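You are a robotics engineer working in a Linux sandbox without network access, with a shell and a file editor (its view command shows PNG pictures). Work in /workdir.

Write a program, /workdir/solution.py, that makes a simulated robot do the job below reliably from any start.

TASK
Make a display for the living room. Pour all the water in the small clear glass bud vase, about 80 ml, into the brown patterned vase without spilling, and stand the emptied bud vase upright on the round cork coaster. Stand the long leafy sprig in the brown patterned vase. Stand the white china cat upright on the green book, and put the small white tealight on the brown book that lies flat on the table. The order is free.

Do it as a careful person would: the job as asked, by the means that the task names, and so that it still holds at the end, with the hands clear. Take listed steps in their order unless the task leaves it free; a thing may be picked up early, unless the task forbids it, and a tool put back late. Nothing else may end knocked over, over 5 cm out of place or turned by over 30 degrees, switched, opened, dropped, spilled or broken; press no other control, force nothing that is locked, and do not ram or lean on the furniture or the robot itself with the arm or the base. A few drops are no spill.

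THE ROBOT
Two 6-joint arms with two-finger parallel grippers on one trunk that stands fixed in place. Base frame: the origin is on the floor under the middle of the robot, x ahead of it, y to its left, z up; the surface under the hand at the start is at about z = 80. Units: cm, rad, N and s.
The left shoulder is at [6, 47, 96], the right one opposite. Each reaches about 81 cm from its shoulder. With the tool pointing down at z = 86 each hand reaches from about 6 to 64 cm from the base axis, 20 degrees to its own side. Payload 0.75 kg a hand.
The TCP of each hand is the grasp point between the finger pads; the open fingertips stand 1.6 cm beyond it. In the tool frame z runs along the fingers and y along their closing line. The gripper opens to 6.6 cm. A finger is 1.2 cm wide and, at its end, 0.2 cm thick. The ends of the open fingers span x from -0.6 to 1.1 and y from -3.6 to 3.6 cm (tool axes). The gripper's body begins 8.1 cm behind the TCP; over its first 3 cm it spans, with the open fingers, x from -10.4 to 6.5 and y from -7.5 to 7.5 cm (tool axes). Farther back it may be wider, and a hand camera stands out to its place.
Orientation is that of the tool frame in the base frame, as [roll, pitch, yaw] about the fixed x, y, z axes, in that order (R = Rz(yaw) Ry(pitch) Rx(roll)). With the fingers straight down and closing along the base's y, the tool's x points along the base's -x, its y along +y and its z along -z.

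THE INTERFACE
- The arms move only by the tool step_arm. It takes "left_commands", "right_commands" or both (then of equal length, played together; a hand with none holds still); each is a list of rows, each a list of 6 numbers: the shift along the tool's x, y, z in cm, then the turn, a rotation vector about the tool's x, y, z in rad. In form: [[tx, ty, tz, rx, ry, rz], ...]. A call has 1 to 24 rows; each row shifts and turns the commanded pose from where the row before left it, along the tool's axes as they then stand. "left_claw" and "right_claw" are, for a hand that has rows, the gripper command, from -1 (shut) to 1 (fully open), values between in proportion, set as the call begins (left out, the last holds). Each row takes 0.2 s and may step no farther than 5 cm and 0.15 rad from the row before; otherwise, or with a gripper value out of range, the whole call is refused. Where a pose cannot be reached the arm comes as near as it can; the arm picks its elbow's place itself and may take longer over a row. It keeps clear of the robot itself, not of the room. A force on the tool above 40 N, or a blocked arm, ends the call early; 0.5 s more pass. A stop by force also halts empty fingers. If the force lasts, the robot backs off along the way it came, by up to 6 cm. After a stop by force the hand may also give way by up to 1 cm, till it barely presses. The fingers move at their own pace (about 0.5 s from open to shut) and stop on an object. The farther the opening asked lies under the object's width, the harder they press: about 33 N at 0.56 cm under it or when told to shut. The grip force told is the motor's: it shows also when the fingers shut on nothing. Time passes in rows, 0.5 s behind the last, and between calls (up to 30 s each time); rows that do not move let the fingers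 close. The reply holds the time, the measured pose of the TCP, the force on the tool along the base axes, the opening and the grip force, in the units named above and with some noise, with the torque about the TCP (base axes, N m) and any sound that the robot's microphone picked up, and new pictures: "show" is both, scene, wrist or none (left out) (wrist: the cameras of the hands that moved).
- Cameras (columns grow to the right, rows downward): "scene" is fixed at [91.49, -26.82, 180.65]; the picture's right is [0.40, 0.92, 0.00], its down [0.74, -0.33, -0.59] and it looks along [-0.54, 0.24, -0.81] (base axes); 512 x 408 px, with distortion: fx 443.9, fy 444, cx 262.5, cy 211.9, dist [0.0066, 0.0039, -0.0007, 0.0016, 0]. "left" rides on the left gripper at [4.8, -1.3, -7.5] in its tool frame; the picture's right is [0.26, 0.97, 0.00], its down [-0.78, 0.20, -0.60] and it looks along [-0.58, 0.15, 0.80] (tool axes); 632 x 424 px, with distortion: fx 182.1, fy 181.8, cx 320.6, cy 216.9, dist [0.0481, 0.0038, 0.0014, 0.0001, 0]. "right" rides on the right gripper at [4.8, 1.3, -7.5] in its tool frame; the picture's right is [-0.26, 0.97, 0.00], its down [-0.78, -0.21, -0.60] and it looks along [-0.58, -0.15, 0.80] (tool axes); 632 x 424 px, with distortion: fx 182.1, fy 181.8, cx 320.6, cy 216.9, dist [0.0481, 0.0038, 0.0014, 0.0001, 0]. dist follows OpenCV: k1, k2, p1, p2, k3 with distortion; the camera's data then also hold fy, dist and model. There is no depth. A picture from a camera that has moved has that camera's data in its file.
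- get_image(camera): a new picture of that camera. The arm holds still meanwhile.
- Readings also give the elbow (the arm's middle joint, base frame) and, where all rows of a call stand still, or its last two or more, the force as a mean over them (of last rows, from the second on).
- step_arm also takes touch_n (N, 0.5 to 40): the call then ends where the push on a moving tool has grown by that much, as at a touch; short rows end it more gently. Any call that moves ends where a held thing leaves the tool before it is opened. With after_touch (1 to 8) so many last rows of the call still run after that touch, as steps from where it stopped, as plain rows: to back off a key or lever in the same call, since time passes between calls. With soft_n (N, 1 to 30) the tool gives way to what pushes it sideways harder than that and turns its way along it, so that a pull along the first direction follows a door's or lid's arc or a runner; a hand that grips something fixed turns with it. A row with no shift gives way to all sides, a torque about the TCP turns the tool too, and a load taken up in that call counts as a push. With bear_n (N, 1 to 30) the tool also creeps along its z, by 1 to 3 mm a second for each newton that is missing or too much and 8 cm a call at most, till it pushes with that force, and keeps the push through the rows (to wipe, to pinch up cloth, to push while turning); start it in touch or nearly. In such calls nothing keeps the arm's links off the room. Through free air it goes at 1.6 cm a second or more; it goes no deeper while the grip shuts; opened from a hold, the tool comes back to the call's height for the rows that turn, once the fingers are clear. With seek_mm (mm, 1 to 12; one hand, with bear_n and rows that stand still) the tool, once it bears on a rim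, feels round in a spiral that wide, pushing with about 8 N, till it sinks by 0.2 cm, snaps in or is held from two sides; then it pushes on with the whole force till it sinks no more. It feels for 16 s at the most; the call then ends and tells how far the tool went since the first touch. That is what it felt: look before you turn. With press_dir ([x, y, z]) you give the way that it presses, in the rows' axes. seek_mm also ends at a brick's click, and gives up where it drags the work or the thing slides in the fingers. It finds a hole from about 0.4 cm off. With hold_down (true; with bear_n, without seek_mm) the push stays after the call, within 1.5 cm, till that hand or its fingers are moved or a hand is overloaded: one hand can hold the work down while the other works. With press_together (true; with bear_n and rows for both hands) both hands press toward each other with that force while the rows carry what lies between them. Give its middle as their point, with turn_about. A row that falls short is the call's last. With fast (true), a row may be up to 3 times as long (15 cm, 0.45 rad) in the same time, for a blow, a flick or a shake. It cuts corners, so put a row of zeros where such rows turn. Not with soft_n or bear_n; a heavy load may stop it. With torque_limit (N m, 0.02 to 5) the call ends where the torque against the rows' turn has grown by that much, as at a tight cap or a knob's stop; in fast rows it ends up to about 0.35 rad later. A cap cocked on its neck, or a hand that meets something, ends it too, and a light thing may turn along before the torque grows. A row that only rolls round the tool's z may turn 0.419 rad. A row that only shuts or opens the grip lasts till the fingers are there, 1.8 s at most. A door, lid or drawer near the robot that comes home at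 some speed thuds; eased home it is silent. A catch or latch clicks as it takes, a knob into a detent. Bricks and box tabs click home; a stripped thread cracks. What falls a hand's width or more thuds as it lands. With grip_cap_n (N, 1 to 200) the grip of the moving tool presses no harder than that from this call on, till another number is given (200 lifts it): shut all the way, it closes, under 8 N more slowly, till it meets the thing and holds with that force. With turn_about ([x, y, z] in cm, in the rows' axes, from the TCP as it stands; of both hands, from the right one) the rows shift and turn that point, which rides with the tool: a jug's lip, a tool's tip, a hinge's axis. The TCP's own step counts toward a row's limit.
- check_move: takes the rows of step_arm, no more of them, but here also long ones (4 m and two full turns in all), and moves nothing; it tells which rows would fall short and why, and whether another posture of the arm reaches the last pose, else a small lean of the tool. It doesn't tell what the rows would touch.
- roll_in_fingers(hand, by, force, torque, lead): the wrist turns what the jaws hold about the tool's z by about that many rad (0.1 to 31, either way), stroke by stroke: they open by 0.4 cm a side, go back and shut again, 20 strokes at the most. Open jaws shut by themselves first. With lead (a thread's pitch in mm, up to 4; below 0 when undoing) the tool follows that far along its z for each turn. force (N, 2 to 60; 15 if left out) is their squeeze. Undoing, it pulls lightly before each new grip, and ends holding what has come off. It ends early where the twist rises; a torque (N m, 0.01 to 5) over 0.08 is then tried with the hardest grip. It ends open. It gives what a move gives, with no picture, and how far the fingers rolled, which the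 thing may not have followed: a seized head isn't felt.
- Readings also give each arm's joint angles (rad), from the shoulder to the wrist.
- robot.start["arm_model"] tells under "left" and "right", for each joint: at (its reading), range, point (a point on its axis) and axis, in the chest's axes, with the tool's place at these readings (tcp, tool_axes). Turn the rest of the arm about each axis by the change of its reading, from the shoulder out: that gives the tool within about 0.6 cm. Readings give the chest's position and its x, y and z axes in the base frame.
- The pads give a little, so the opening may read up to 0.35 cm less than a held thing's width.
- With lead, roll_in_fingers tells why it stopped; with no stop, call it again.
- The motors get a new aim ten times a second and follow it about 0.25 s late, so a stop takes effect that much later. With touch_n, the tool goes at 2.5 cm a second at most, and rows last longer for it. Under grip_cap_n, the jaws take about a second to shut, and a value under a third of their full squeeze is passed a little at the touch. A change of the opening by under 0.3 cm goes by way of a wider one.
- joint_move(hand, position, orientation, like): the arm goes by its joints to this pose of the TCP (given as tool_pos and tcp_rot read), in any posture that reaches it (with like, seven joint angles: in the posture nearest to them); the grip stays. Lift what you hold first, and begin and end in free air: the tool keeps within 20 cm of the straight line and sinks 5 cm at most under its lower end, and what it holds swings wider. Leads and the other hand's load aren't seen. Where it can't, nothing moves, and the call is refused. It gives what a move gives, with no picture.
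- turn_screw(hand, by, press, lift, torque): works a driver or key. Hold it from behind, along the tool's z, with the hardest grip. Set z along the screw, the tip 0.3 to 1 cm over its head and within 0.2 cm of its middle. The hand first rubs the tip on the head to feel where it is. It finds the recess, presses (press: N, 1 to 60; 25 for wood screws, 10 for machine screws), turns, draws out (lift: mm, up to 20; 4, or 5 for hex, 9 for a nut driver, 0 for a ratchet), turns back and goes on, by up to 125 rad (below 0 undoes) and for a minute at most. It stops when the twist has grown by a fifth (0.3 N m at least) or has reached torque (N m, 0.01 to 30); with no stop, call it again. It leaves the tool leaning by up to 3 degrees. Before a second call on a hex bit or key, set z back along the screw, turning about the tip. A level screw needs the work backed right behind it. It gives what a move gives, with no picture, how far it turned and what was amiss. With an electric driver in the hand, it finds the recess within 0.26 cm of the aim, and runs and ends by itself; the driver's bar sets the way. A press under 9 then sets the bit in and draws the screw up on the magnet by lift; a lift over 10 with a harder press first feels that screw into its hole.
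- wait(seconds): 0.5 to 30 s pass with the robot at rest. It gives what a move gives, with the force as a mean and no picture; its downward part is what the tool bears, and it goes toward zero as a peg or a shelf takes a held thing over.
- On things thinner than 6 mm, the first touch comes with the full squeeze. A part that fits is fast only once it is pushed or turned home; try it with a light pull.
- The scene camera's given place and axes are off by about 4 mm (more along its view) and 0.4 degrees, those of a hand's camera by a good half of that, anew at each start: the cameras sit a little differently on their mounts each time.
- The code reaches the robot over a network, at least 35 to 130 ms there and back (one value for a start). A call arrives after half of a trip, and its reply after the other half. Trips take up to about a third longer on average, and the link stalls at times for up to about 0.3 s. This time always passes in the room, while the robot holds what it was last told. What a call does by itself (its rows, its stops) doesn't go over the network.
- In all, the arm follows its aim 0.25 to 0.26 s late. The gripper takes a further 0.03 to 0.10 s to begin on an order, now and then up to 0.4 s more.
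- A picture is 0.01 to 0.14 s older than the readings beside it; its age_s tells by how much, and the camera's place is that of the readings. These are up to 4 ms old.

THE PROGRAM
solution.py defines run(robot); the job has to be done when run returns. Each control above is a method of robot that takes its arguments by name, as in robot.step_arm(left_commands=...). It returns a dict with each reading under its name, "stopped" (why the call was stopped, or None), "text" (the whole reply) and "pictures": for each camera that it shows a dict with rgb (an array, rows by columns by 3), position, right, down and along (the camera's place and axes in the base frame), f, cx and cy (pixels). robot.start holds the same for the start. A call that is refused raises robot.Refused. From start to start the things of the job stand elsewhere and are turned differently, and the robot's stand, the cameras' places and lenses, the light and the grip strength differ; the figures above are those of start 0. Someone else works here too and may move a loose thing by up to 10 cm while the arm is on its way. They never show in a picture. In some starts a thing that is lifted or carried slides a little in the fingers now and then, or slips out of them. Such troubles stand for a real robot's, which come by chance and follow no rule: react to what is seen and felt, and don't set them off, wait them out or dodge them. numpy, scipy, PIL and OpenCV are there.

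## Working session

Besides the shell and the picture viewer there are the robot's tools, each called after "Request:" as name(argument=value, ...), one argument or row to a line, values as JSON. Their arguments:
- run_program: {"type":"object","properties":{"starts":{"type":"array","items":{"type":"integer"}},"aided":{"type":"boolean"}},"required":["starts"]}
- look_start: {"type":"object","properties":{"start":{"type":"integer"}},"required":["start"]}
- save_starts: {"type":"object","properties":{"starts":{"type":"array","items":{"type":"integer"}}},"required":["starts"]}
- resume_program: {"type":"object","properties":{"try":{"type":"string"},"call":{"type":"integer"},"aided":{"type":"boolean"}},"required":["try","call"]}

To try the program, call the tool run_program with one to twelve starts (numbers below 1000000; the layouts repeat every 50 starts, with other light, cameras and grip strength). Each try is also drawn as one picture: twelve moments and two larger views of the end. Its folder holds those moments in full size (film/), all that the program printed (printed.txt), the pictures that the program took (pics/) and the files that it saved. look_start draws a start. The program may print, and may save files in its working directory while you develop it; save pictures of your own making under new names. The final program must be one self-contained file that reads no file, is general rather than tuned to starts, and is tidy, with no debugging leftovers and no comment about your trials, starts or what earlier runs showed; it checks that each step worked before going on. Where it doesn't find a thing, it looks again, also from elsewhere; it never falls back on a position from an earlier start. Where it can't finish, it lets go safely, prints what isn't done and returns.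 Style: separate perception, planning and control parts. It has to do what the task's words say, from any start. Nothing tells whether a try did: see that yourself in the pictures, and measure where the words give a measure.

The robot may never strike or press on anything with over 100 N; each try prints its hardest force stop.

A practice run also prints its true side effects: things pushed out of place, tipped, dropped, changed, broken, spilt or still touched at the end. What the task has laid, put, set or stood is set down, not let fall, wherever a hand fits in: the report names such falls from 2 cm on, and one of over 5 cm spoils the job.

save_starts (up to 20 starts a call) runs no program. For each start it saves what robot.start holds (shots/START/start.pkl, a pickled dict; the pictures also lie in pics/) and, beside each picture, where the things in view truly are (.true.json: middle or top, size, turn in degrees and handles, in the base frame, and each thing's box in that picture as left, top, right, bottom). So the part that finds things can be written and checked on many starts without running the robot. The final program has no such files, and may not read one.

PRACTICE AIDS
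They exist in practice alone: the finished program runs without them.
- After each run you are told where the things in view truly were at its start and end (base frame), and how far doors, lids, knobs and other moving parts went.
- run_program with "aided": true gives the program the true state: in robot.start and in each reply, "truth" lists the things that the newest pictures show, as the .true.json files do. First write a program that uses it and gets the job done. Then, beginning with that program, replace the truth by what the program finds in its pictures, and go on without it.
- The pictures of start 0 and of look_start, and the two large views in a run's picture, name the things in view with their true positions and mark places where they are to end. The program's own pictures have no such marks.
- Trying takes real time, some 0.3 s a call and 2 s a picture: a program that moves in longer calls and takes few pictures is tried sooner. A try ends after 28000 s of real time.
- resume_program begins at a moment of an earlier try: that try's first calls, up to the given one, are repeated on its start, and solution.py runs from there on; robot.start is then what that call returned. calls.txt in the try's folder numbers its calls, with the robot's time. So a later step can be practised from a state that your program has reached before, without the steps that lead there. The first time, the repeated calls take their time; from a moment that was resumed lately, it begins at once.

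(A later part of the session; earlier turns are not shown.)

```bash
cd /workdir; cat src/d_planning.py
```

```text
# =====================================================================================
# Planning: the robot's shape, clearance and paths
# =====================================================================================

# Boxes (x, y and z ranges): in tool axes from the TCP, and in link or forearm axes from the wrist.
HAND_BOXES = [((-3.4, 3.2), (-7.5, 7.5), (-10.6, -7.6)), ((3.0, 6.5), (-2.6, 2.6), (-10.6, -7.0)),
              ((-11.3, -3.0), (-2.4, 2.4), (-14.0, -9.0)), ((-3.2, 3.2), (-3.2, 3.2), (-13.5, -10.6))]
LINK_BOXES = [((-3.6, 2.2), (-3.0, 3.0), (-1.5, 7.0))]
FOREARM_BOXES = [((-2.6, 2.6), (-3.3, 3.3), (-13.0, 1.5)), ((-2.6, 2.6), (-2.6, 2.6), (-32.0, -13.0))]
UPPER_ARM_BOX = ((-3.5, 3.5), (-4.5, 4.5), (-8.0, 33.0))
HAND_POINTS = np.concatenate([box_points(box, 2.4) for box in HAND_BOXES])
LINK_POINTS = np.concatenate([box_points(box, 3.0) for box in LINK_BOXES])
FOREARM_POINTS = np.concatenate([box_points(box, 3.5) for box in FOREARM_BOXES])


def finger_section(z, opening, sign):
    low, high, thickness = (np.interp(-z, -FINGER[:, 0], FINGER[:, k]) for k in (1, 2, 3))
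    return np.array([[x, sign * (opening / 2 + y), z] for x in (low, high) for y in (0.0, thickness)])


def finger_pieces(opening):
    """Both fingers as convex pieces, each given by its corners in tool axes."""
    return [np.concatenate([finger_section(a, opening, sign), finger_section(b, opening, sign)])
            for sign in (-1, 1) for a, b in zip(FINGER[:-1, 0], FINGER[1:, 0])]


def finger_points(opening):
    return np.concatenate([finger_section(z, opening, sign) for sign in (-1, 1) for z in np.linspace(1.6, -7, 8)])


def arm_boxes(chain, q):
    """The arm and the gripper's body as boxes, each with the pose in whose axes it is given."""
    _, wrist, forearm, link, tool = chain.frames(q)
    upper = turn(2, q[0]) @ turn(1, q[1] + 0.1)
    groups = ((HAND_BOXES, wrist + HAND * tool[:, 2], tool), (LINK_BOXES, wrist, link),
              (FOREARM_BOXES, wrist, forearm), ([UPPER_ARM_BOX], chain.shoulder, upper))
    return [(Pose(origin, axes), box) for boxes, origin, axes in groups for box in boxes]


class Column:
    """An upright round obstacle, given by its foot and its radius at a list of heights."""

    def __init__(self, foot, profile):
        self.foot, self.profile = np.array(foot, np.float32), np.array(profile, float)

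    def distance(self, points):
        heights, radii = self.profile.T
        x, y, z = np.moveaxis(points - self.foot, -1, 0)
        beside, above = np.sqrt(x * x + y * y) - np.interp(z, heights, radii), z - heights[-1]
        return np.where((beside > 0) & (above > 0), np.sqrt(beside**2 + above**2), np.maximum(beside, above))


class Block:
    """An obstacle shaped like a box, given in the axes of a pose."""

    def __init__(self, pose, box):
        self.half_size = np.ptp(box, axis=1).astype(np.float32) / 2
        self.middle, self.axes = pose.place(np.mean(box, 1))[0].astype(np.float32), pose.axes.astype(np.float32)

    def distance(self, points):
        x, y, z = np.moveaxis(np.abs((points - self.middle) @ self.axes) - self.half_size, -1, 0)
        return np.maximum(np.maximum(x, y), z)


def block(*box):
    return Block(standing(np.zeros(3)), box)


def obstacle(name, pose):
    """The room that a thing takes up."""
    if name in ROUND and pose.axes[2, 2] > 0.98:
        return Column(pose.position, ROUND[name])
    points = surface(name)
    return Block(pose, np.c_[points.min(0), points.max(0)])


class Group:
    """Several obstacles kept at a further distance; points that are far from all of them are rated quickly."""

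    def __init__(self, blocks, margin):
        self.blocks, self.margin = blocks, margin
        corners = np.array([shape.middle + sign * np.abs(shape.axes) @ shape.half_size
                            for shape in blocks for sign in (-1, 1)])
        self.bounds = block(*np.c_[corners.min(0), corners.max(0)])

    def distance(self, points):
        found = self.bounds.distance(points)
        near = found < 3 + self.margin
        found[near] = np.min([shape.distance(points[near]) for shape in self.blocks], 0)
        return found - self.margin


def leeway(q):
    """How far rows of joint angles are from the joints' limits and from a straight wrist."""
    return np.minimum(np.minimum(q - JOINT_LOW, JOINT_HIGH - q).min(-1), np.abs(q[:, 4]) - STRAIGHT_WRIST)


class Space:
    """What one arm has to keep clear of, with the opening of its fingers and what they hold.

    The fingers and the load may come right down to the `obstacles` named in `touchable`.
    """

    def __init__(self, chain, obstacles, opening, load=(), touchable=()):
        self.chain, self.obstacles, self.touchable = chain, obstacles, touchable
        self.tips = np.concatenate([finger_points(opening), np.reshape(load, (-1, 3))])

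    def clearance(self, q):
        """The least distance to any obstacle for each row of joint angles; -inf if out of reach."""
        q = np.reshape(q, (-1, 6))
        least = np.full(len(q), -np.inf)
        valid = np.flatnonzero(np.isfinite(q).all(1))
        for first in range(0, len(valid), 100):
            rows = valid[first:first + 100]
            _, wrist, forearm, link, tool = self.chain.frames(q[rows])
            tcp = wrist + HAND * tool[..., 2]
            parts = ((self.tips, tcp, tool), (HAND_POINTS, tcp, tool), (LINK_POINTS, wrist, link),
                     (FOREARM_POINTS, wrist, forearm))
            points = np.concatenate([Pose(origin, axes).place(local) for local, origin, axes in parts], 1)
            points = points.astype(np.float32)
            least[rows] = np.min([shape.distance(points[:, len(self.tips) * (name in self.touchable):]).min(1)
                                  for name, shape in self.obstacles.items()], 0)
        return least

    def rate(self, tools, bend, enough=2.0):
        """Joint angles for tool poses, and a cost: 0 is easy and well clear, inf cannot be done."""
        q = self.chain.inverse(*tools, bend)
        clearance = self.clearance(q)
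        margin = leeway(q)
        cost = (np.maximum(0, enough - clearance)**2 + 0.15 * np.abs(q[:, 3]) + 0.03 * np.abs(q[:, 5])
                + 4 * np.maximum(0, 0.25 - margin) + 3 * np.maximum(0, 0.55 - q[:, 2]))
        return q, np.where((clearance > 0.4) & (margin > 0.04), cost, np.inf)


def travel(chain, a, b):
    """A measure in cm of how far the hand goes between joint angles."""
    change = np.abs(np.asarray(b) - a)
    return np.maximum(norm(chain.forward(b)[0] - chain.forward(a)[0]), (change * [30, 30, 30, 12, 16, 10]).max(-1))


def wrist_corners(a, b):
    """Way points from `a` toward `b` that keep the forearm's twist while the wrist passes through straight."""
    if a[4] * b[4] >= 0:
        return [a]
    shares = np.clip((1.3 * STRAIGHT_WRIST * np.sign([a[4], b[4]]) - a[4]) / (b[4] - a[4]), 0, 1)
    corners = a + shares[:, None] * (b - a)
    corners[:, 3] = a[3] if shares[0] == 0 else b[3] if shares[1] == 1 else corners[:, 3].mean()
    return [a, *corners]


def elbow_corners(a, b):
    """Way points from `a` toward `b` that turn a stretched arm's shoulder and elbow in turn, lifting first."""
    if (b[1] - a[1]) * (b[2] - a[2]) >= 0 or min(a[2], b[2]) >= STRETCHED:
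        return [a]
    first, last = a + np.clip((np.minimum([a[2], b[2]], STRETCHED) - a[2]) / (b[2] - a[2]), 0, 1)[:, None] * (b - a)
    corner = (first + last) / 2
    corner[1:3] = np.minimum(first, last)[1:3]
    return [a, first, corner, last]


def joint_path(chain, points, spacing=1.5):
    """A dense path through joint angles that the robot can follow."""
    for corners in (elbow_corners, wrist_corners):
        points = [q for a, b in zip(points[:-1], points[1:]) for q in corners(a, b)] + [points[-1]]
    return np.concatenate([np.linspace(a, b, 2 + int(travel(chain, a, b) / spacing))
                           for a, b in zip(points[:-1], points[1:])])


def tool_path(chain, tools, bend):
    """Joint angles through a dense list of poses, or None if the arm cannot follow them smoothly."""
    path = chain.inverse(*tools, bend)
    return path if np.abs(np.diff(path, axis=0)).max() < 0.3 else None


def tool_line(chain, q, goal, spacing=0.5):
    """Joint angles along a straight line of the TCP from `q` to a pose, or None."""
    position, axes = chain.forward(q)
    shift, rotation = goal.position - position, to_rotvec(goal.axes @ axes.T)
    share = np.linspace(0, 1, 2 + int(max(norm(shift), 15 * norm(rotation)) / spacing))[:, None]
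    return tool_path(chain, Pose(position + share * shift, from_rotvec(share * rotation) @ axes), bend_of(q))


def plan_transit(space, start, goal, upright=None, wanted=2.5, needed=0.5):
    """A joint path with the best clearance that a search over one or two way points finds, or None.

    `upright` is the axis of a load, in tool axes, that is to be carried level and low.
    """
    chain, rng = space.chain, np.random.default_rng(0)
    ends = space.clearance([start, goal])
    ceiling = chain.forward(np.array([start, goal]))[0][:, 2].max() + 3

    def rate(points, floor):
        path = joint_path(chain, points)
        gone = np.r_[0, np.cumsum(travel(chain, path[:-1], path[1:]))]
        cost = 0.004 * gone[-1]
        if upright is not None:
            positions, axes = chain.forward(path)
            tilts = np.arccos(np.clip((axes @ upright)[:, 2], -1, 1))
            cost += 8 * max(0.0, tilts.max() - max(0.15, tilts[0])) + 0.04 * max(0.0, positions[:, 2].max() - ceiling)
        if -cost <= floor:
            return -np.inf, -np.inf, path
        due = np.minimum(wanted, np.minimum(ends[0] + 0.3 * gone, ends[1] + 0.3 * (gone[-1] - gone)))
        for stride in (5, 1):
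            found = space.clearance(path[::stride])
            score = min(0.0, (found - due[::stride]).min()) - cost
            if score <= floor:
                return -np.inf, -np.inf, path
        return score, (found - np.minimum(due - 0.2, needed)).min(), path

    def way_point(share, spread):
        q = start + share * (goal - start)
        position, axes = chain.forward(q)
        if upright is not None:
            axes = swing(axes @ upright, UP) @ axes
        rise = 12 if upright is None else rng.uniform(0, 12)
        shifted = position + spread * (rng.normal(size=3) * [7, 7, rise / 2] + rise * UP - 6 * heading(q[0]))
        axes = turn(2, chain.outward(shifted) - chain.outward(position) + spread * rng.normal() * 0.3) @ axes
        return chain.inverse(shifted, axes, bend_of(q))

    best = rate([start, goal], -np.inf)
    enough = -0.2 - 0.007 * travel(chain, start, goal)
    for attempt in range(600):
        if best[0] > enough or (attempt > 120 and best[1] >= 0 and best[0] > enough - 0.006 * attempt):
            break
        shares = [rng.uniform(0, 1)] if attempt % 2 else [rng.uniform(0, 0.3), rng.uniform(0.7, 1)]
        vias = [way_point(share, rng.uniform(0.02, 0.4 + min(1.0, attempt / 60))) for share in shares]
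        if np.isfinite(vias).all():
            best = max(best, rate([start, *vias, goal], best[0]), key=lambda rated: rated[0])
    return best[2] if best[1] >= 0 else None
```

```bash
cd /workdir; cat src/d_plans.py
```

```text
# =====================================================================================
# Planning: grasps, places, the pour and viewpoints
# =====================================================================================

@dataclass(frozen=True)
class Handling:
    """How wide the fingers open for a thing, what they read when holding it, from how far they come, its kg."""

    opening: float
    widths: tuple
    standoff: float
    mass: float


HANDLING = {"cat": Handling(6.6, (3.3, 5.0), 5.0, 0.15), "tealight": Handling(6.0, (3.2, 4.1), 5.0, 0.02),
            "bud vase": Handling(5.0, (1.0, 2.5), 7.0, 0.16), "sprig": Handling(2.0, (0.08, 0.9), 4.0, 0.02),
            "vase": Handling(4.4, (0.12, 1.6), 6.0, 0.4)}
LIFT = 4.5
UNDER_LEAVES = BARE_STEM - 2.3
RAKE_GAP = 2.4
POUR_TILTS = degrees(0, 143, 2)
INSERT_STEPS = 45


def pinch(point, axes, pad=PAD):
    """Tool poses that bring a spot between the pads to a point."""
    return Pose(point - axes @ pad, axes)


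def withdrawn(name, tools, distance):
    """Tool poses drawn away from a grasp: upward from the cat, the tealight and the lying sprig, else backward."""
    upward = name in ("cat", "tealight") or (name == "sprig" and tools.position[..., 2].max() < TABLE + 8)
    return tools.shifted(distance * UP) if upward else tools.backed(distance)


def lifted(name, thing, tools):
    """Tool poses with the grasped thing off the table, even if a toppled one swings down."""
    hanging = norm(tools.position - thing.position) - (tools.position - anchor(name, thing))[..., 2]
    return tools.shifted(np.multiply.outer(LIFT + toppled(name, thing) * hanging, UP))


def grounded(tools, sprig, opening):
    """Tool poses lowered till a fingertip touches what the sprig lies on."""
    corners = np.concatenate([finger_section(1.6, opening, sign) for sign in (-1, 1)])
    return tools.shifted((sprig.position[2] - STEM_HEIGHT - tools.place(corners)[..., 2].min(1))[:, None] * UP)


def nearer(chain, sprig):
    """The level direction across the stem that leads toward the shoulder."""
    across = unit(np.cross(sprig.axes[:, 2], UP))
    return across * np.sign(across @ (chain.shoulder - sprig.position))


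def raked(chain, sprig, tool, shares=1.0):
    """Tool poses on the way that swings the cut end of the sprig about its leaves, some 6 cm nearer."""
    lever = norm((tool.position - anchor("sprig", sprig))[:2]) / LEAVES[:, 2].mean()
    shifts = np.multiply.outer((RAKE_GAP + 6.0 * lever) * np.asarray(shares), nearer(chain, sprig))
    return Pose(tool.position + shifts, np.broadcast_to(tool.axes, shifts.shape + (3,)))


def lying_grasps(thing, point):
    """On a spot of a toppled thing, with the jaws level; best leaning toward its top, so as to end up steep."""
    lean, flip = combinations(degrees(-15, 66, 5), [0, np.pi])
    axes = turn(2, bearing(-thing.axes[:, 2])) @ turn(1, np.pi - lean) @ turn(2, flip)
    return pinch(thing.place(point)[0], axes, PAD), (lean - 0.75)**2


def cat_grasps(chain, cat):
    """From above on the head, with the jaws on its front and back or on its sides."""
    if toppled("cat", cat):
        return lying_grasps(cat, CAT_HEAD)
    closing, lean = combinations(degrees(0, 360, 90), degrees(-50, 51, 10))
    axes = cat.axes @ turn(2, closing - np.pi / 2) @ turn(1, np.pi - lean)
    return pinch(cat.place(CAT_HEAD + [0, 0, 0.2])[0], axes, PAD * [1, 0, 0]), 0.6 * lean**2 + 0.2 * np.cos(closing)**2


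def tealight_grasps(chain, tealight):
    yaw, pitch, roll = combinations(degrees(-90, 91, 10), degrees(35, 91, 5), [0, np.pi])
    axes = tool_axes(chain.outward(tealight.position) + yaw, pitch, roll)
    return pinch(tealight.position + 0.9 * UP, axes, [0.37, 0, 0.9]), np.pi / 2 - pitch + 0.3 * np.abs(yaw)


def bud_grasps(chain, bud):
    """From the side, low on the neck; a flat grasp keeps the hand farthest from the vase in the pour."""
    if toppled("bud vase", bud):
        return lying_grasps(bud, 10.2 * UP)
    yaw, pitch = combinations(degrees(-70, 71, 10), degrees(15, 51, 5))
    axes = tool_axes(chain.outward(bud.position) + yaw, pitch)
    return pinch(bud.position + 10.2 * UP, axes, PAD * [1, 0, 0]), 4 * (pitch - pitch.min()) + 0.3 * np.abs(yaw)


def rim_grasps(chain, vase):
    """On the slanting wall under the vase's mouth, with one finger inside; at a side of it if it is toppled."""
    around, lean, flip = combinations(degrees(0, 360, 10), degrees(-30, 31, 5), [0, np.pi])
    axes = vase.axes @ turn(2, around - np.pi / 2) @ turn(0, VASE_SLANT) @ turn(1, np.pi - lean) @ turn(2, flip)
    wall = vase.place((VASE[-1, 0] - 1.3) * UP + (VASE[-1, 1] + 0.2) * heading(around))
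    return pinch(wall, axes, PAD), 20 * (heading(around) @ vase.axes[2])**2 + lean**2


def stem_grasps(chain, sprig, distances=(UNDER_LEAVES,), leans=degrees(-10, 56, 5), tips=degrees(-20, 21, 5)):
    """At these distances from the stem's end, with the jaws level enough for both to come down beside it."""
    along, lean, tip, flip = combinations(distances, leans, tips, [0, np.pi])
    axes = turn(2, bearing(-sprig.axes[:, 2])) @ turn(0, tip) @ turn(1, np.pi - lean) @ turn(2, flip)
    tools = pinch(sprig.position + along[:, None] * sprig.axes[:, 2], axes, [0.37, 0, 1.4])
    return grounded(tools, sprig, 2 * STEM_RADIUS), 10 * tip**2 + (lean - leans.mean())**2


def stem_end_grasps(chain, sprig):
    return stem_grasps(chain, sprig, (2.5, 4.5), degrees(-45, 21, 5), degrees(-15, 16, 5))


def rake_poses(chain, sprig):
    """With the tips of the shut fingers on the table just beyond the stem."""
    along, gap, yaw, pitch = combinations([2.0, 3.5, UNDER_LEAVES], [1.7, RAKE_GAP], degrees(-50, 51, 5),
                                          degrees(40, 81, 2.5))
    axes, inward = tool_axes(chain.outward(sprig.position) + yaw, pitch), nearer(chain, sprig)
    tools = pinch(sprig.place(along[:, None] * UP) - gap[:, None] * inward, axes, [0.37, 0, 1.6])
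    slant = np.arctan2(-axes[..., 2] @ inward, -axes[:, 2, 2])
    return grounded(tools, sprig, 0.0), 2 * slant**2 + 0.5 * yaw**2 + 0.1 * along + 4 * (RAKE_GAP - gap)


def offered_stem_grasps(chain, sprig):
    """Just under the leaves of a sprig that the other hand holds out."""
    lean, tip, side, flip = combinations(degrees(0, 41, 10), degrees(-40, 41, 10), [0, np.pi], [0, np.pi])
    axes = sprig.axes @ turn(2, side + tip + np.pi / 2) @ turn(1, np.pi / 2 + lean) @ turn(2, flip)
    return pinch(sprig.place(UNDER_LEAVES * UP)[0], axes, [0.37, 0, 0.6]), 2 * tip**2 + lean**2


GRASPS = {"cat": cat_grasps, "tealight": tealight_grasps, "bud vase": bud_grasps, "sprig": stem_grasps,
          "vase": rim_grasps}


def pour_path(mouth, held, tool_heading, way):
    """Tool poses that tip the bud vase through POUR_TILTS over a vase's mouth.

    It turns about the level line along `tool_heading`, to one side or the other.
    """
    tilt = POUR_TILTS[:, None]
    keys = np.array([[0, 11, 1.5], [30, 7, 2.8], [55, 2.6, 2.7], [64, 1.7, 2.2], [76, 1.0, 1.3], [90, 0.8, 0.9],
                     [142, 0.2, 0.8]])
    short, above = (np.interp(tilt, np.radians(keys[:, 0]), keys[:, k]) for k in (1, 2))
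    axis = way * heading(np.array(tool_heading))
    toward = np.cross(axis, UP)
    upright = swing(held.axes[:, 2], UP)
    axes = from_rotvec(tilt * axis) @ turn(2, tool_heading - bearing(upright[:, 2])) @ upright
    lip = mouth + above * UP - short * toward - BUD[-1, 1] * (np.cos(tilt) * toward - np.sin(tilt) * UP)
    return pinch(lip, axes, held.place(BUD[-1, 0] * UP)[0])


def insert_path(mouth, held, tool_heading, lean):
    """Tool poses that lower the sprig's cut end down the middle of a vase, righting the sprig on the way."""
    depth = min(VASE_DEPTH - 0.4, held.inverse().place(PAD + [0, 0, 1])[0, 2] - 0.6)
    below = np.linspace(-4.0, depth, INSERT_STEPS)
    tilt = np.minimum(lean, np.arctan2(0.9, np.maximum(below, 0)))
    forward = turn(2, tool_heading - bearing(held.axes[2]))
    axes = from_rotvec(-tilt[:, None] * heading(np.array(tool_heading + np.pi / 2))) @ forward
    return Pose(mouth - below[:, None] * UP, axes) * held.inverse()


@dataclass
class Plan:
    """The joint angles in free air from which an action starts, and what was chosen for it."""

    cost: float
    side: str
    start: np.ndarray
    choice: object = None


def supports(pose):
    """What a thing in this pose may rest on."""
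    return ("table", *GOALS.values()) if pose.position[2] > TABLE + 0.5 else ("table",)


def cheapest(plans):
    return min((plan for plan in plans if plan is not None and np.isfinite(plan.cost)),
               key=lambda plan: plan.cost, default=None)


class Planner:
    """Chooses actions from what the world holds and from where the arms stand.

    A `use` is one of the methods that plan what a hand does with a load: given the side, the
    load and the bend of the wrist, it gives a plan or None. A planner that looks `ahead` takes
    it that the other arm will have made room.
    """

    def __init__(self, arms, world, ahead=False):
        self.arms, self.world, self.ahead = arms, world, ahead

    def space(self, side, opening, load=None, touchable=(), floor=TABLE, other_joints=None):
        world, other = self.world, self.arms[OTHER[side]]
        obstacles = {name: obstacle(name, pose) for name, pose in world.things.items()
                     if load is None or name != load.name}
        obstacles["table"] = block((20, 130), (-100, 100), (0, floor if world.things else TABLE + VASE[-1, 0]))
        obstacles["far side"] = block((76, 130), (-100, 100), (0, 110))
        obstacles["stand"] = block((-20, 20), (-60, 60), (0, 83.5))
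        obstacles["shoulder"] = Column(at_height(NOMINAL[side].shoulder, TABLE), [(0, 9), (12, 8), (20, 6)])
        if world.planted:
            obstacles["leaves"] = Column(world.top_of("vase"), [(0, 3), (3, 6), (SPRIG_LENGTH - VASE_DEPTH + 1, 7)])
        if other_joints is not None or not self.ahead:
            q = other.joints if other_joints is None else other_joints
            tool, reach = Pose(*other.chain.forward(q)), other.opening / 2
            boxes = arm_boxes(other.chain, q) + [(tool, ((-2, 2.5), (-reach - 2, reach + 2), (-8, 1.6)))]
            obstacles["other arm"] = Group([Block(*box) for box in boxes], 1.0)
            if other.side in world.loads:
                held = world.loads[other.side]
                obstacles[held.name] = obstacle(held.name, tool * held.pose)
        points = () if load is None else load.pose.place(surface(load.name))
        return Space(self.arms[side].chain, obstacles, opening, points, touchable)

    def carrying(self, side, load, **options):
        return self.space(side, np.mean(HANDLING[load.name].widths), load, **options)

    def detour(self, side, q):
        return 0.015 * travel(self.arms[side].chain, self.arms[side].joints, np.nan_to_num(q))

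    def transit(self, side, goal):
        """A joint path to a goal that stays above whatever small things may lie on the table."""
        arm, load = self.arms[side], self.world.loads.get(side)
        upright = None if load is None or load.name == "sprig" else load.pose.axes[:, 2]
        return plan_transit(self.space(side, arm.opening, load, floor=TABLE + BOOK[2]), arm.joints, goal, upright)

    def rate_grasps(self, side, bend, name, thing, grasps, **options):
        """The candidate grasps that the arm can reach, the best first, as plans that choose a load."""
        handling = HANDLING[name]
        space = self.space(side, handling.opening, touchable=(name, *supports(thing)), **options)
        tools, costs = grasps(space.chain, thing)
        costs = costs + space.rate(tools, bend)[1]
        good = np.flatnonzero(np.isfinite(costs))
        if not len(good):
            return []
        starts, more = space.rate(withdrawn(name, tools[good], handling.standoff), bend, 1.0)
        more = more + space.rate(lifted(name, thing, tools[good]), bend, 1.0)[1]
        plans = [Plan(costs[k] + 0.3 * extra, side, start, Load(name, tools[k].inverse() * thing, thing))
                 for k, start, extra in zip(good, starts, more) if np.isfinite(extra)]
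        return sorted(plans, key=lambda plan: plan.cost)

    def useful(self, plans, use, enough=4, most=50):
        """The best of some grasps, counting in what can be done with the load afterwards."""
        found, later = [], Planner(self.arms, self.world, ahead=True)
        for plan in plans[:most // 2] + plans[most // 2::1 + len(plans) // most * 2]:
            then = use(later, plan.side, plan.choice, bend_of(plan.start))
            if then is not None:
                found.append(replace(plan, cost=plan.cost + 0.7 * then.cost))
                if len(found) == enough:
                    break
        return cheapest(found)

    def grasp(self, name, use, grasps, sides=SIDES):
        thing = self.world.pose_of(name, {side: arm.joints for side, arm in self.arms.items()})
        return cheapest(self.useful(self.rate_grasps(side, bend, name, thing, grasps), use)
                        for side in sides if side not in self.world.loads for bend in BENDS)

    def placement(self, side, load, bend, rests, costs=0.0):
        """Choose one of some poses in which the load could be set down; to right it, the wrist may bend over."""
        space = self.space(side, HANDLING[load.name].opening, load, supports(rests[0]))
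        tools, plans = rests * load.pose.inverse(), []
        rise = max(3.0, TABLE + LIFT - rests.position[0, 2])
        for way in (bend, -bend) if toppled(load.name, load.origin) else (bend,):
            starts, above = space.rate(tools.shifted(rise * UP), way)
            leaving = space.chain.inverse(*withdrawn(load.name, tools, HANDLING[load.name].standoff), way)
            total = costs + space.rate(tools, way)[1] + 0.3 * above + self.detour(side, starts) + (way != bend)
            best = np.where(np.isfinite(leaving).all(1), total, np.inf).argmin()
            plans.append(Plan(total[best], side, starts[best], rests[best]))
        return cheapest(plans)

    def stand_on(self, side, load, bend, feet, costs=0.0):
        """Choose on which of some feet to stand the load, and how to turn it."""
        feet, yaws = np.atleast_2d(feet), degrees(0, 360, 10)
        rests = standing(np.repeat(feet, len(yaws), 0), np.tile(yaws, len(feet)))
        return self.placement(side, load, bend, rests, np.repeat(costs, len(yaws)))

    def to_goal(self, side, load, bend):
        return self.stand_on(side, load, bend, self.world.top_of(GOALS[load.name]))

    def to_origin(self, side, load, bend, foot=None):
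        """Put the load back as near to its place, or to `foot`, as may be: the sprig as it lay, the rest upright."""
        foot = anchor(load.name, load.origin) if foot is None else foot
        for reach in (0, 3, 6, 12, 18):
            shifts = level_grid((-reach, reach + 1), (-reach, reach + 1), max(1.5, reach / 4), 0).reshape(-1, 3)
            if load.name == "sprig":
                plan = self.placement(side, load, bend, standing(shifts) * load.origin, norm(shifts))
            else:
                plan = self.stand_on(side, load, bend, foot + shifts, norm(shifts))
            if plan is not None:
                return replace(plan, cost=plan.cost + reach)
        return None

    def to_middle(self, side, load, bend):
        """Set the load down where the table is bare, both arms reach well and nothing stands close."""
        spots = self.world.bare
        gaps = {name: obstacle(name, pose).distance(spots + UP) for name, pose in self.world.things.items()
                if name != load.name}
        costs = (0.2 * np.max([norm(spots - chain.shoulder) for chain in NOMINAL.values()], 0)
                 + 0.3 * np.maximum(0, 8.5 - gaps.get("vase", np.inf)))
        costs = np.where((np.min(list(gaps.values()), 0) > 5) & (norm(spots - load.origin.position) > 6), costs, np.inf)
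        best = np.argsort(costs)[:20]
        return self.stand_on(side, load, bend, spots[best], costs[best])

    def pour_joints(self, side, load, bend, choice):
        """The joint path of a pour, raised as far as the fingers need, and how well it clears everything; or None."""
        space, tools = self.carrying(side, load), pour_path(self.world.top_of("vase"), load.pose, *choice)
        rise = np.clip(1.0 - space.obstacles["vase"].distance(tools.place(space.tips)).min(), 0, 1.8)
        path = tool_path(space.chain, tools.shifted(rise * UP), bend)
        if path is None:
            return None, 0.0
        clear = self.carrying(side, load, touchable=("vase",)).clearance(path[::3]).min()
        return (path if space.clearance(path[::3]).min() > 0.2 and clear > 0.6 else None), clear - rise

    def pour(self, side, load, bend):
        plans, outward = [], self.arms[side].chain.outward(self.world.top_of("vase"))
        for choice in zip(*combinations(outward + degrees(-70, 71, 3), [1, -1])):
            path, clear = self.pour_joints(side, load, bend, choice)
            if path is not None and leeway(path).min() > 0.04:
                steps = np.abs(np.diff(path, axis=0))
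                cost = (max(0, 2.5 - clear)**2 + 0.1 * steps.sum() + 3 * steps.max()
                        + 4 * max(0, 0.28 - leeway(path).min()) + 5 * max(0, STRETCHED + 0.1 - path[:, 2].min()))
                plans.append(Plan(cost + 0.5 * self.detour(side, path[0]), side, path[0], choice))
        return cheapest(plans)

    def pour_and_place(self, side, load, bend):
        plan = self.pour(side, load, bend)
        if plan is None:
            return None
        then = self.to_goal(side, load, bend) if "coaster" in self.world.things else None
        return replace(plan, cost=plan.cost + (5.0 if then is None else then.cost))

    def insertion(self, side, load, bend):
        mouth, space = self.world.top_of("vase"), self.carrying(side, load, touchable=("vase", "table"))
        plans = []
        for choice in zip(*combinations(space.chain.outward(mouth) + degrees(-75, 76, 15), degrees(0, 31, 10))):
            tools = insert_path(mouth, load.pose, *choice)
            path = tool_path(space.chain, tools, bend)
            if path is not None and tool_line(space.chain, path[-1], tools[-1].backed(6.0)) is not None:
                cost = space.rate(tools[::11], bend)[1].max() + 3 * max(0, STRETCHED - path[:, 2].min()) + choice[1]
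                plans.append(Plan(cost + 0.5 * self.detour(side, path[0]), side, path[0], choice))
        return cheapest(plans)

    def offer(self, side, load, bend):
        """Hold the sprig out level, so that the other hand can take it and stand it in the vase."""
        x, y, z, yaw, roll = combinations([32, 39, 46], [2, 8, 14], [101, 106], degrees(-30, 31, 30),
                                          degrees(-40, 41, 20))
        axes = turn(2, INWARD[side] * np.pi / 2 + yaw) @ turn(1, np.pi / 2) @ turn(2, roll + np.pi / 2)
        if (load.origin.axes[2, 1] > 0) != (axes[:, 2, 1].mean() > 0):
            axes = axes @ turn(2, np.pi)
        poses = Pose(np.c_[x, -INWARD[side] * y, z], axes)
        starts, costs = self.carrying(side, load).rate(poses * load.pose.inverse(), bend, 4.0)
        costs = costs + 0.3 * self.detour(side, starts)
        for k in np.argsort(costs)[:6]:
            if np.isfinite(costs[k]):
                take = cheapest(plan for way in BENDS for plan in self.rate_grasps(
                    OTHER[side], way, "sprig", poses[k], offered_stem_grasps, other_joints=starts[k]))
                if take is not None and take.cost < 3:
                    return Plan(costs[k] + take.cost, side, starts[k])
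        return None

    def raking(self, side, load, bend):
        """Draw the fingertips over the table toward the shoulder, and the stem with them."""
        space, tool = self.space(side, 0.0, touchable=("table", "sprig")), load.origin * load.pose.inverse()
        path, costs = space.rate(raked(space.chain, load.origin, tool, np.linspace(0, 1, 5)), bend)
        return cheapest([Plan(costs.max() + 2 * max(0, STRETCHED - path[0, 2]), side, path[0])])

    def viewpoint(self, side, target, distance, pitch, yaw=0.0):
        """Joint angles that aim the hand's camera at a target, about from this distance and direction."""
        arm = self.arms[side]
        far, down, turned = combinations(distance * np.array([0.8, 1, 1.2]), pitch + degrees(-20, 21, 10),
                                         yaw + degrees(-30, 31, 10))
        axes = tool_axes(arm.chain.outward(target) + turned, down)
        tools = pinch(target - far[:, None] * axes[..., 2], axes, HAND_CAMERA)
        wish = 3 * np.abs(far / distance - 1) + 2 * np.abs(down - pitch) + 2 * np.abs(turned - yaw)
        space = self.space(side, FULL_OPENING, floor=TABLE + BUD[-1, 0])
        plans = []
        for bend in BENDS:
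            starts, costs = space.rate(tools, bend, 3.0)
            stretch = np.maximum(0, STRETCHED - np.nan_to_num(starts[:, 2]))
            costs = costs + wish + 0.3 * self.detour(side, starts) + 3 * stretch
            plans.append(Plan(costs.min(), side, starts[costs.argmin()]))
        return cheapest(plans)

    def posture(self, side, x, y, z, pitch, roll, yaw):
        """Joint angles for a pose that is mirrored between the arms; its angles are in degrees."""
        position, sign = np.array([x, -INWARD[side] * y, z], float), INWARD[side]
        pitch, roll, yaw = np.radians([pitch, sign * roll, sign * yaw])
        axes = tool_axes(NOMINAL[side].outward(position) + yaw, pitch, roll)
        options = [NOMINAL[side].inverse(position, axes, bend) for bend in BENDS]
        return min(options, key=lambda q: np.nan_to_num(abs(q[3]), nan=np.inf))
```

```bash
cd /workdir; grep -n -A2 -E "STOPPED|TROUBLE|HEARD|reach_for|>> (plant|rake|recover|pick|lift)" runs/035_start239/trace.txt | grep -v "^--" | cut -c1-260 | tail -70; cat dev/cl.py; grep -n STRETCHED src/a_*.py
```

```text
13:[55 141s] >> pick cat to_goal cat_grasps
14-[61 182s] obs#0 ('cat',) shift 0.22 missing 
15-       vase 0.68/2.0/0.0 | green 0.56/0.6/0.3 | brown 0.41/0.5/0.2 | cat 0.43/1.8/0.2 | teali 0.67/1.2/0.3 | coast 0.44/0.6/0.1 | sprig 0.47/1.0/0.2 | bud v 0.35/0.7/0.3
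18:[69 190s] reach_for True opening 4.35 q [-0.56  0.93  0.76 -0.45  1.14 -2.01]
19:[69 190s] >> lift left .
20-[70 192s] >> set_down left to_goal green book
21-[70 192s] >> line_up left to_goal ['cat', 'green book'] 1.5
31:[89 220s] >> pick tealight to_goal tealight_grasps
32-[95 231s] obs#5 ('tealight',) shift 0.06 missing 
33-       vase 0.58/1.3/0.1 | green 0.57/0.6/0.2 | brown 0.49/0.6/0.2 | teali 0.64/1.4/0.1 | coast 0.51/0.5/0.1 | sprig 0.44/0.8/0.3 | bud v 0.45/0.7/0.4 | cat 0.39/0.4/0.3
36:[101 237s] reach_for True opening 3.63 q [1.   0.88 0.99 0.   1.19 0.03]
37:[101 237s] >> lift right .
38-[102 240s] >> set_down right to_goal brown book
39-[102 240s] >> line_up right to_goal ['tealight', 'brown book'] 1.5
49:[121 267s] >> pick bud vase pour_and_place bud_grasps
50-[127 286s] obs#10 ('bud vase',) shift 0.22 missing 
51-       vase 0.67/2.0/0.1 | green 0.49/0.4/0.1 | brown 0.40/0.5/0.4 | coast 0.34/0.2/0.2 | sprig 0.36/1.0/0.1 | bud v 0.50/2.9/0.2 | cat 0.39/0.4/0.4 | teali 0.57/0.5/0.3
54:[133 292s] reach_for True opening 1.51 q [ 0.55  0.47  2.05 -0.01 -0.68  0.03]
55:[133 292s] >> lift right .
56-[135 296s] >> line_up right pour ('bud vase', 'vase') 1.0
57-[140 304s] obs#12 ('bud vase', 'vase') shift 0.67 missing 
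76:[175 365s] >> plant
77-[175 365s] >> take sprig insertion
78:[175 365s] >> pick sprig offer stem_end_grasps
79-[182 381s] obs#18 ('sprig',) shift 0.29 missing 
80-       vase 0.63/1.8/0.2 | green 0.51/0.4/0.1 | brown 0.43/0.5/0.4 | coast 0.40/0.3/0.0 | sprig 0.45/1.0/0.3 | cat 0.36/0.3/0.2 | teali 0.58/0.5/0.3 | bud v 0.38/0.8/0.1
81:[183 384s] STOPPED stopped in row 5 (left hand): the force on the tool passed its limit at 40 N (the readings are from after the stop); the commanded pose is now the measured one
82-[190 388s] obs#19 ('sprig',) shift 0.15 missing 
83-       vase 0.62/1.7/0.2 | green 0.51/0.4/0.1 | brown 0.42/0.5/0.4 | coast 0.40/0.3/0.0 | sprig 0.49/0.9/0.1 | cat 0.36/0.3/0.3 | teali 0.58/0.5/0.3 | bud v 0.38/0.8/0.1
84:[192 391s] STOPPED stopped in row 1 (left hand): the force on the tool passed its limit at 40 N (the readings are from after the stop); the commanded pose is now the measured one
85:[194 392s] STOPPED stopped in row 1 (left hand): the force on the tool passed its limit at 40 N (the readings are from after the stop); the commanded pose is now the measured one
86:[195 393s] STOPPED stopped (left hand): the force on the tool passed its limit at 40 N (the readings are from after the stop); the commanded pose is now the measured one
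87:[195 393s] TROUBLE the left arm was stopped: stopped (left hand): the force on the tool passed its limit at 40 N (the readings are from after the stop); the commanded pose is now the measured one @ command < send < grip < reach_for < pick < take < plant
88:[195 393s] >> recover
89-[197 397s] >> review
90:[200 404s] HEARD heard: thud stops so far: 4, the hardest at 40 N
91-[205 412s] obs#20 () shift 0.00 missing 
92-       vase 0.58/1.8/0.1 | green 0.58/1.0/0.3 | brown 0.49/0.9/0.5 | coast 0.48/0.7/0.0 | sprig 0.32/0.9/2.4 | cat 0.52/1.1/0.2 | teali 0.67/1.1/0.0 | bud v 0.37/1.6/0.1
93:[205 412s] >> plant
94-[205 412s] >> take sprig insertion
95:[205 412s] >> pick sprig offer stem_end_grasps
96-[212 426s] obs#21 ('sprig',) shift 3.91 missing 
97-       vase 0.60/1.7/0.2 | green 0.51/0.4/0.1 | brown 0.43/0.5/0.5 | coast 0.40/0.3/0.0 | sprig 0.05/0.9/0.3 | SEARCH sprig 0.48/0.9 at [62.05 15.51 80.35] | cat 0.41/0.4/0.3 | teali 0.58/0.5/0.3 | bud v 0.38/0.8/0.1
102:[223 442s] reach_for True opening 0.47 q [-0.44  1.    0.86 -0.46  0.86 -1.76]
103:[223 442s] >> lift left .
104-[225 449s] >> line_up left offer ['sprig'] inf
105-[230 458s] obs#24 ('sprig',) shift 0.65 missing 
107:[230 458s] >> pick sprig insertion offered_stem_grasps ['right']
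108-[230 458s] no watch left
109-[235 464s] obs#25 ('sprig',) shift 0.20 missing 
113:[241 470s] reach_for True opening 0.46 q [ 0.81  0.45  1.13 -0.16  1.22 -0.72]
114:[241 470s] >> lift right .
115-[241 470s] >> let_go left
116-[247 486s] >> line_up right insertion ('sprig', 'vase') 0.7
# calls listing
from logs import *
L=read(sys.argv[1]); C=L['calls']
for i in range(int(sys.argv[2])-1,int(sys.argv[3])):
    name,k,r,wa=C[i]
    if name=='get_image': continue
    side=k.get('hand') or next((s for s in SIDES if s+'_commands' in k),'right')
    q=from_reading(side,r[side+'_joint angles']); t=Pose(*L['cal'].chains[side].forward(q))
    print(i+1,name[:5],side[0],'rows',len(k.get(side+'_commands',[])),'claw',k.get(side+'_claw'),'t',r['t'],'p',t.position,'q',q,'open',r[side+'_opening'],'F',r[side+'_contact_force'],'Fo',r[OTHER[side]+'_contact_force'],(r['stopped'] or '')[:60], 'HEARD' if 'heard' in r['text'] else '', r['text'][r['text'].index('out of reach')-150:][:330] if 'out of reach' in r['text'] else '')
src/a_geometry.py:37:STRETCHED = 1.1
```

```bash
cd /workdir/dev; export OMP_NUM_THREADS=1 OPENBLAS_NUM_THREADS=1; python3 cl.py 035_start239 178 226 | cut -c1-230; cat ../src/a_geometry.py | sed -n 1,80p
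```

```text
178 step_ l rows 23 claw None t 377.5 p [ 52.16  18.98 132.95] q [-0.45  0.26  0.64 -0.35  1.13 -1.31] open 2.0 F [-12.4, 5.2, -13.0] Fo [-3.3, -3.9, 1.1]   
179 step_ l rows 16 claw None t 381.3 p [64.04 11.03 85.55] q [-0.48  1.09  0.55 -0.38  0.99 -1.85] open 2.0 F [-28.9, 14.9, -0.1] Fo [-2.8, -4.4, 2.0]   
183 step_ l rows 5 claw None t 384.2 p [64.18 10.89 82.48] q [-0.48  1.16  0.53 -0.39  0.97 -1.82] open 2.0 F [26.4, -13.6, -2.2] Fo [-6.8, -8.2, -5.3] stopped in row 5 (left hand): the force on the tool passed i  
184 joint l rows 0 claw None t 385.0 p [64.13 10.94 82.53] q [-0.47  1.15  0.53 -0.39  0.97 -1.82] open 2.0 F [-23.4, 11.9, 0.3] Fo [-7.8, -6.9, -5.0]   
185 step_ l rows 1 claw None t 385.8 p [64.13 10.94 82.53] q [-0.47  1.15  0.53 -0.39  0.97 -1.82] open 2.0 F [-17.5, 8.2, 2.8] Fo [-6.9, -6.8, -3.9]   
186 step_ l rows 1 claw None t 386.8 p [64.48 10.76 83.88] q [-0.47  1.15  0.5  -0.39  0.98 -1.82] open 2.0 F [1.8, -1.3, 1.2] Fo [-7.0, -5.3, -4.8]   
187 step_ l rows 1 claw None t 387.5 p [64.15 11.   82.26] q [-0.47  1.16  0.53 -0.39  0.96 -1.82] open 2.0 F [5.6, -2.3, 4.3] Fo [-6.2, -5.0, -4.6]   
191 step_ l rows 5 claw None t 389.7 p [64.32 11.03 81.55] q [-0.47  1.16  0.55 -0.4   0.94 -1.8 ] open 2.02 F [4.2, -2.2, 9.7] Fo [-4.7, -5.2, -3.5]   
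192 step_ l rows 6 claw -1.0 t 390.6 p [64.34 11.04 81.7 ] q [-0.47  1.16  0.55 -0.39  0.94 -1.8 ] open 0.43 F [12.5, -6.3, 0.3] Fo [-6.9, -6.2, -4.9] stopped in row 1 (left hand): the force on the tool passed i  
193 joint l rows 0 claw None t 391.4 p [64.3  10.99 81.56] q [-0.47  1.16  0.56 -0.4   0.93 -1.79] open 0.43 F [-29.0, 13.9, 6.4] Fo [-6.9, -5.7, -4.6]   
194 step_ l rows 6 claw -1.0 t 392.0 p [64.34 10.93 81.5 ] q [-0.47  1.16  0.55 -0.4   0.93 -1.79] open 0.43 F [29.1, -15.2, 2.4] Fo [-5.6, -6.0, -3.2] stopped in row 1 (left hand): the force on the tool passed i  
195 joint l rows 0 claw None t 393.3 p [64.29 10.98 81.51] q [-0.47  1.16  0.55 -0.4   0.94 -1.79] open 0.43 F [28.6, -12.9, 0.9] Fo [-5.9, -6.0, -3.6] stopped (left hand): the force on the tool passed its limit   
196 joint l rows 0 claw None t 394.1 p [64.36 10.97 82.03] q [-0.47  1.15  0.55 -0.4   0.94 -1.79] open 0.43 F [-26.9, 13.6, -1.8] Fo [-5.6, -4.9, -3.5]   
197 step_ l rows 10 claw None t 396.6 p [63.33 13.5  93.05] q [-0.44  0.92  0.65 -0.38  1.07 -1.82] open 0.43 F [22.0, -11.4, -2.6] Fo [-4.5, -4.4, -1.9]   
198 joint r rows 0 claw None t 397.4 p [ 51.34  -1.64 107.25] q [ 0.78  0.53  0.95 -0.01  0.89  0.03] open 6.61 F [3.5, 2.2, -0.1] Fo [17.9, -9.6, -3.4]   
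199 step_ r rows 18 claw None t 401.6 p [ 21.99 -35.99 120.12] q [ 0.37 -0.8   1.84  0.23  1.53 -0.35] open 6.61 F [6.7, 1.1, 9.1] Fo [15.4, -7.3, -4.0]   
200 step_ l rows 4 claw 1.0 t 403.5 p [63.2  13.55 93.62] q [-0.44  0.91  0.64 -0.38  1.08 -1.83] open 6.61 F [-4.2, 0.8, -6.1] Fo [6.9, 1.0, 8.2]  HEARD 
201 step_ l rows 14 claw None t 406.9 p [ 52.81  19.9  125.89] q [-0.42  0.26  0.79 -0.34  1.2  -1.28] open 6.61 F [6.9, -4.1, 3.7] Fo [6.4, 0.2, 5.4]   
202 step_ l rows 21 claw None t 411.7 p [ 21.01  36.54 119.51] q [-0.38 -0.81  1.84 -0.22  1.54  0.34] open 6.61 F [3.9, -3.0, 10.5] Fo [4.6, 1.0, 4.6]   
206 step_ r rows 18 claw None t 416.9 p [ 51.69  -1.88 107.25] q [ 0.77  0.54  0.94 -0.01  0.89  0.03] open 6.61 F [-2.3, -3.3, 3.8] Fo [3.5, -4.2, 5.8]   
207 step_ l rows 4 claw -0.3939393939393939 t 418.6 p [ 20.97  36.61 119.43] q [-0.37 -0.81  1.84 -0.22  1.54  0.35] open 1.99 F [2.0, -4.8, 4.8] Fo [-3.3, -3.9, 3.2]   
208 step_ l rows 16 claw None t 422.4 p [ 54.05  16.87 127.41] q [-0.42  0.32  0.74 -0.52  1.09  1.21] open 1.99 F [-8.8, 4.6, -5.9] Fo [-4.3, -4.4, 1.2]   
209 step_ l rows 16 claw None t 426.4 p [64.21 10.64 85.73] q [-0.43  1.09  0.61 -0.61  0.94  1.49] open 1.99 F [-0.5, 1.5, 4.0] Fo [-3.6, -4.9, 1.4]   
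213 step_ l rows 24 claw None t 434.2 p [63.14 12.95 87.46] q [-0.44  0.97  0.74 -0.46  0.96 -1.17] open 1.99 F [18.8, -6.9, -2.9] Fo [-3.6, -3.8, 1.0]   
214 step_ l rows 6 claw None t 435.9 p [61.66 14.15 84.2 ] q [-0.44  0.97  0.82 -0.43  0.96 -1.8 ] open 1.99 F [28.7, -12.4, -3.6] Fo [-4.2, -4.0, 0.7]   
218 step_ l rows 5 claw None t 438.1 p [61.92 14.08 82.68] q [-0.44  0.98  0.85 -0.45  0.9  -1.77] open 1.99 F [10.0, -3.5, 4.8] Fo [-3.5, -2.8, 1.2]   
222 step_ l rows 5 claw None t 440.3 p [61.98 14.02 81.5 ] q [-0.44  1.    0.86 -0.46  0.87 -1.76] open 2.01 F [8.8, -1.5, 8.9] Fo [-3.4, -3.6, 0.8]   
223 step_ l rows 6 claw -1.0 t 442.3 p [61.96 13.89 81.35] q [-0.44  1.    0.86 -0.46  0.86 -1.76] open 0.47 F [8.7, -3.1, 7.7] Fo [-4.5, -5.1, -0.8]   
224 step_ l rows 8 claw None t 444.4 p [61.96 13.93 85.93] q [-0.44  0.94  0.82 -0.43  0.96 -1.81] open 0.47 F [-5.2, 2.4, -8.7] Fo [-4.3, -4.2, -0.7]   
225 step_ r rows 18 claw None t 448.6 p [ 21.97 -35.99 120.05] q [ 0.37 -0.8   1.84  0.23  1.54 -0.35] open 6.61 F [5.3, 6.2, 9.4] Fo [8.8, -4.9, -6.8]   
226 step_ l rows 19 claw None t 453.2 p [ 55.19   9.55 116.85] q [-0.57  0.45  0.81 -0.35  0.98 -1.83] open 0.47 F [11.9, -6.3, 1.1] Fo [5.0, 4.3, 6.3]   
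"""Make a display: water and sprig into the vase, bud vase on the coaster, cat and tealight on their books.

Perception calibrates the arms and cameras on the table's texture, then finds each thing, resting
or held, by matching its outline in all three cameras. Planning chooses grasps, paths, the pour
and viewpoints from that. Control moves the arms, looks again before and after each action, and
repeats a step that has not worked.
"""

from dataclasses import dataclass, replace
from functools import partial

import cv2
import numpy as np
from scipy.spatial.transform import Rotation

# =====================================================================================
# Geometry and kinematics (cm and rad, in the base frame unless said otherwise)
# =====================================================================================

SIDES = ("right", "left")
OTHER = {"right": "left", "left": "right"}
INWARD = {"right": 1.0, "left": -1.0}
BENDS = (1.0, -1.0)
UP = np.array([0.0, 0.0, 1.0])
TABLE = 80.0
UPPER_ARM = np.array([5.955, 0.0, 30.0])
FOREARM = 30.0
HAND = 20.0
JOINT_LOW = np.array([-3.0, -1.75, 0.44, -2.95, -1.75, -2.95])
JOINT_HIGH = np.array([3.0, 1.18, 3.0, 2.95, 2.12, 2.95])
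FULL_OPENING = 6.6
# In tool axes: the middle of the finger pads, and about where a hand's camera sits.
PAD = np.array([0.37, 0.0, 0.4])
HAND_CAMERA = np.array([4.8, 0.0, -7.5])
# With the elbow straighter than this, friction in a shoulder and an elbow that turn against
# each other reads as a force near the robot's limit.
STRETCHED = 1.1
# With the wrist straighter than this, a pose of the tool hardly tells the forearm's twist.
STRAIGHT_WRIST = 0.22


class Trouble(Exception):
    """A step of the job cannot be carried out."""


def unit(v):
    v = np.asarray(v, float)
    return v / np.maximum(np.linalg.norm(v, axis=-1, keepdims=True), 1e-12)


def norm(v):
    return np.linalg.norm(v, axis=-1)


def degrees(*arguments):
    return np.radians(np.arange(*arguments))


def at_height(xy, z):
    return np.array([xy[0], xy[1], z], float)


def heading(angle):
    return np.stack([np.cos(angle), np.sin(angle), np.zeros_like(angle)], -1)


def bearing(v):
    return np.arctan2(v[..., 1], v[..., 0])


def combinations(*values):
    """Every combination of some lists of numbers, as one flat array for each list."""
    return [grid.ravel() for grid in np.meshgrid(*values, indexing="ij")]


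def turn(axis, angle):
    """Rotation matrices about a coordinate axis (0, 1 or 2) for any array of angles."""
    angle = np.asarray(angle, float)
    m = np.zeros(angle.shape + (3, 3))
    i, j = (axis + 1) % 3, (axis + 2) % 3
```

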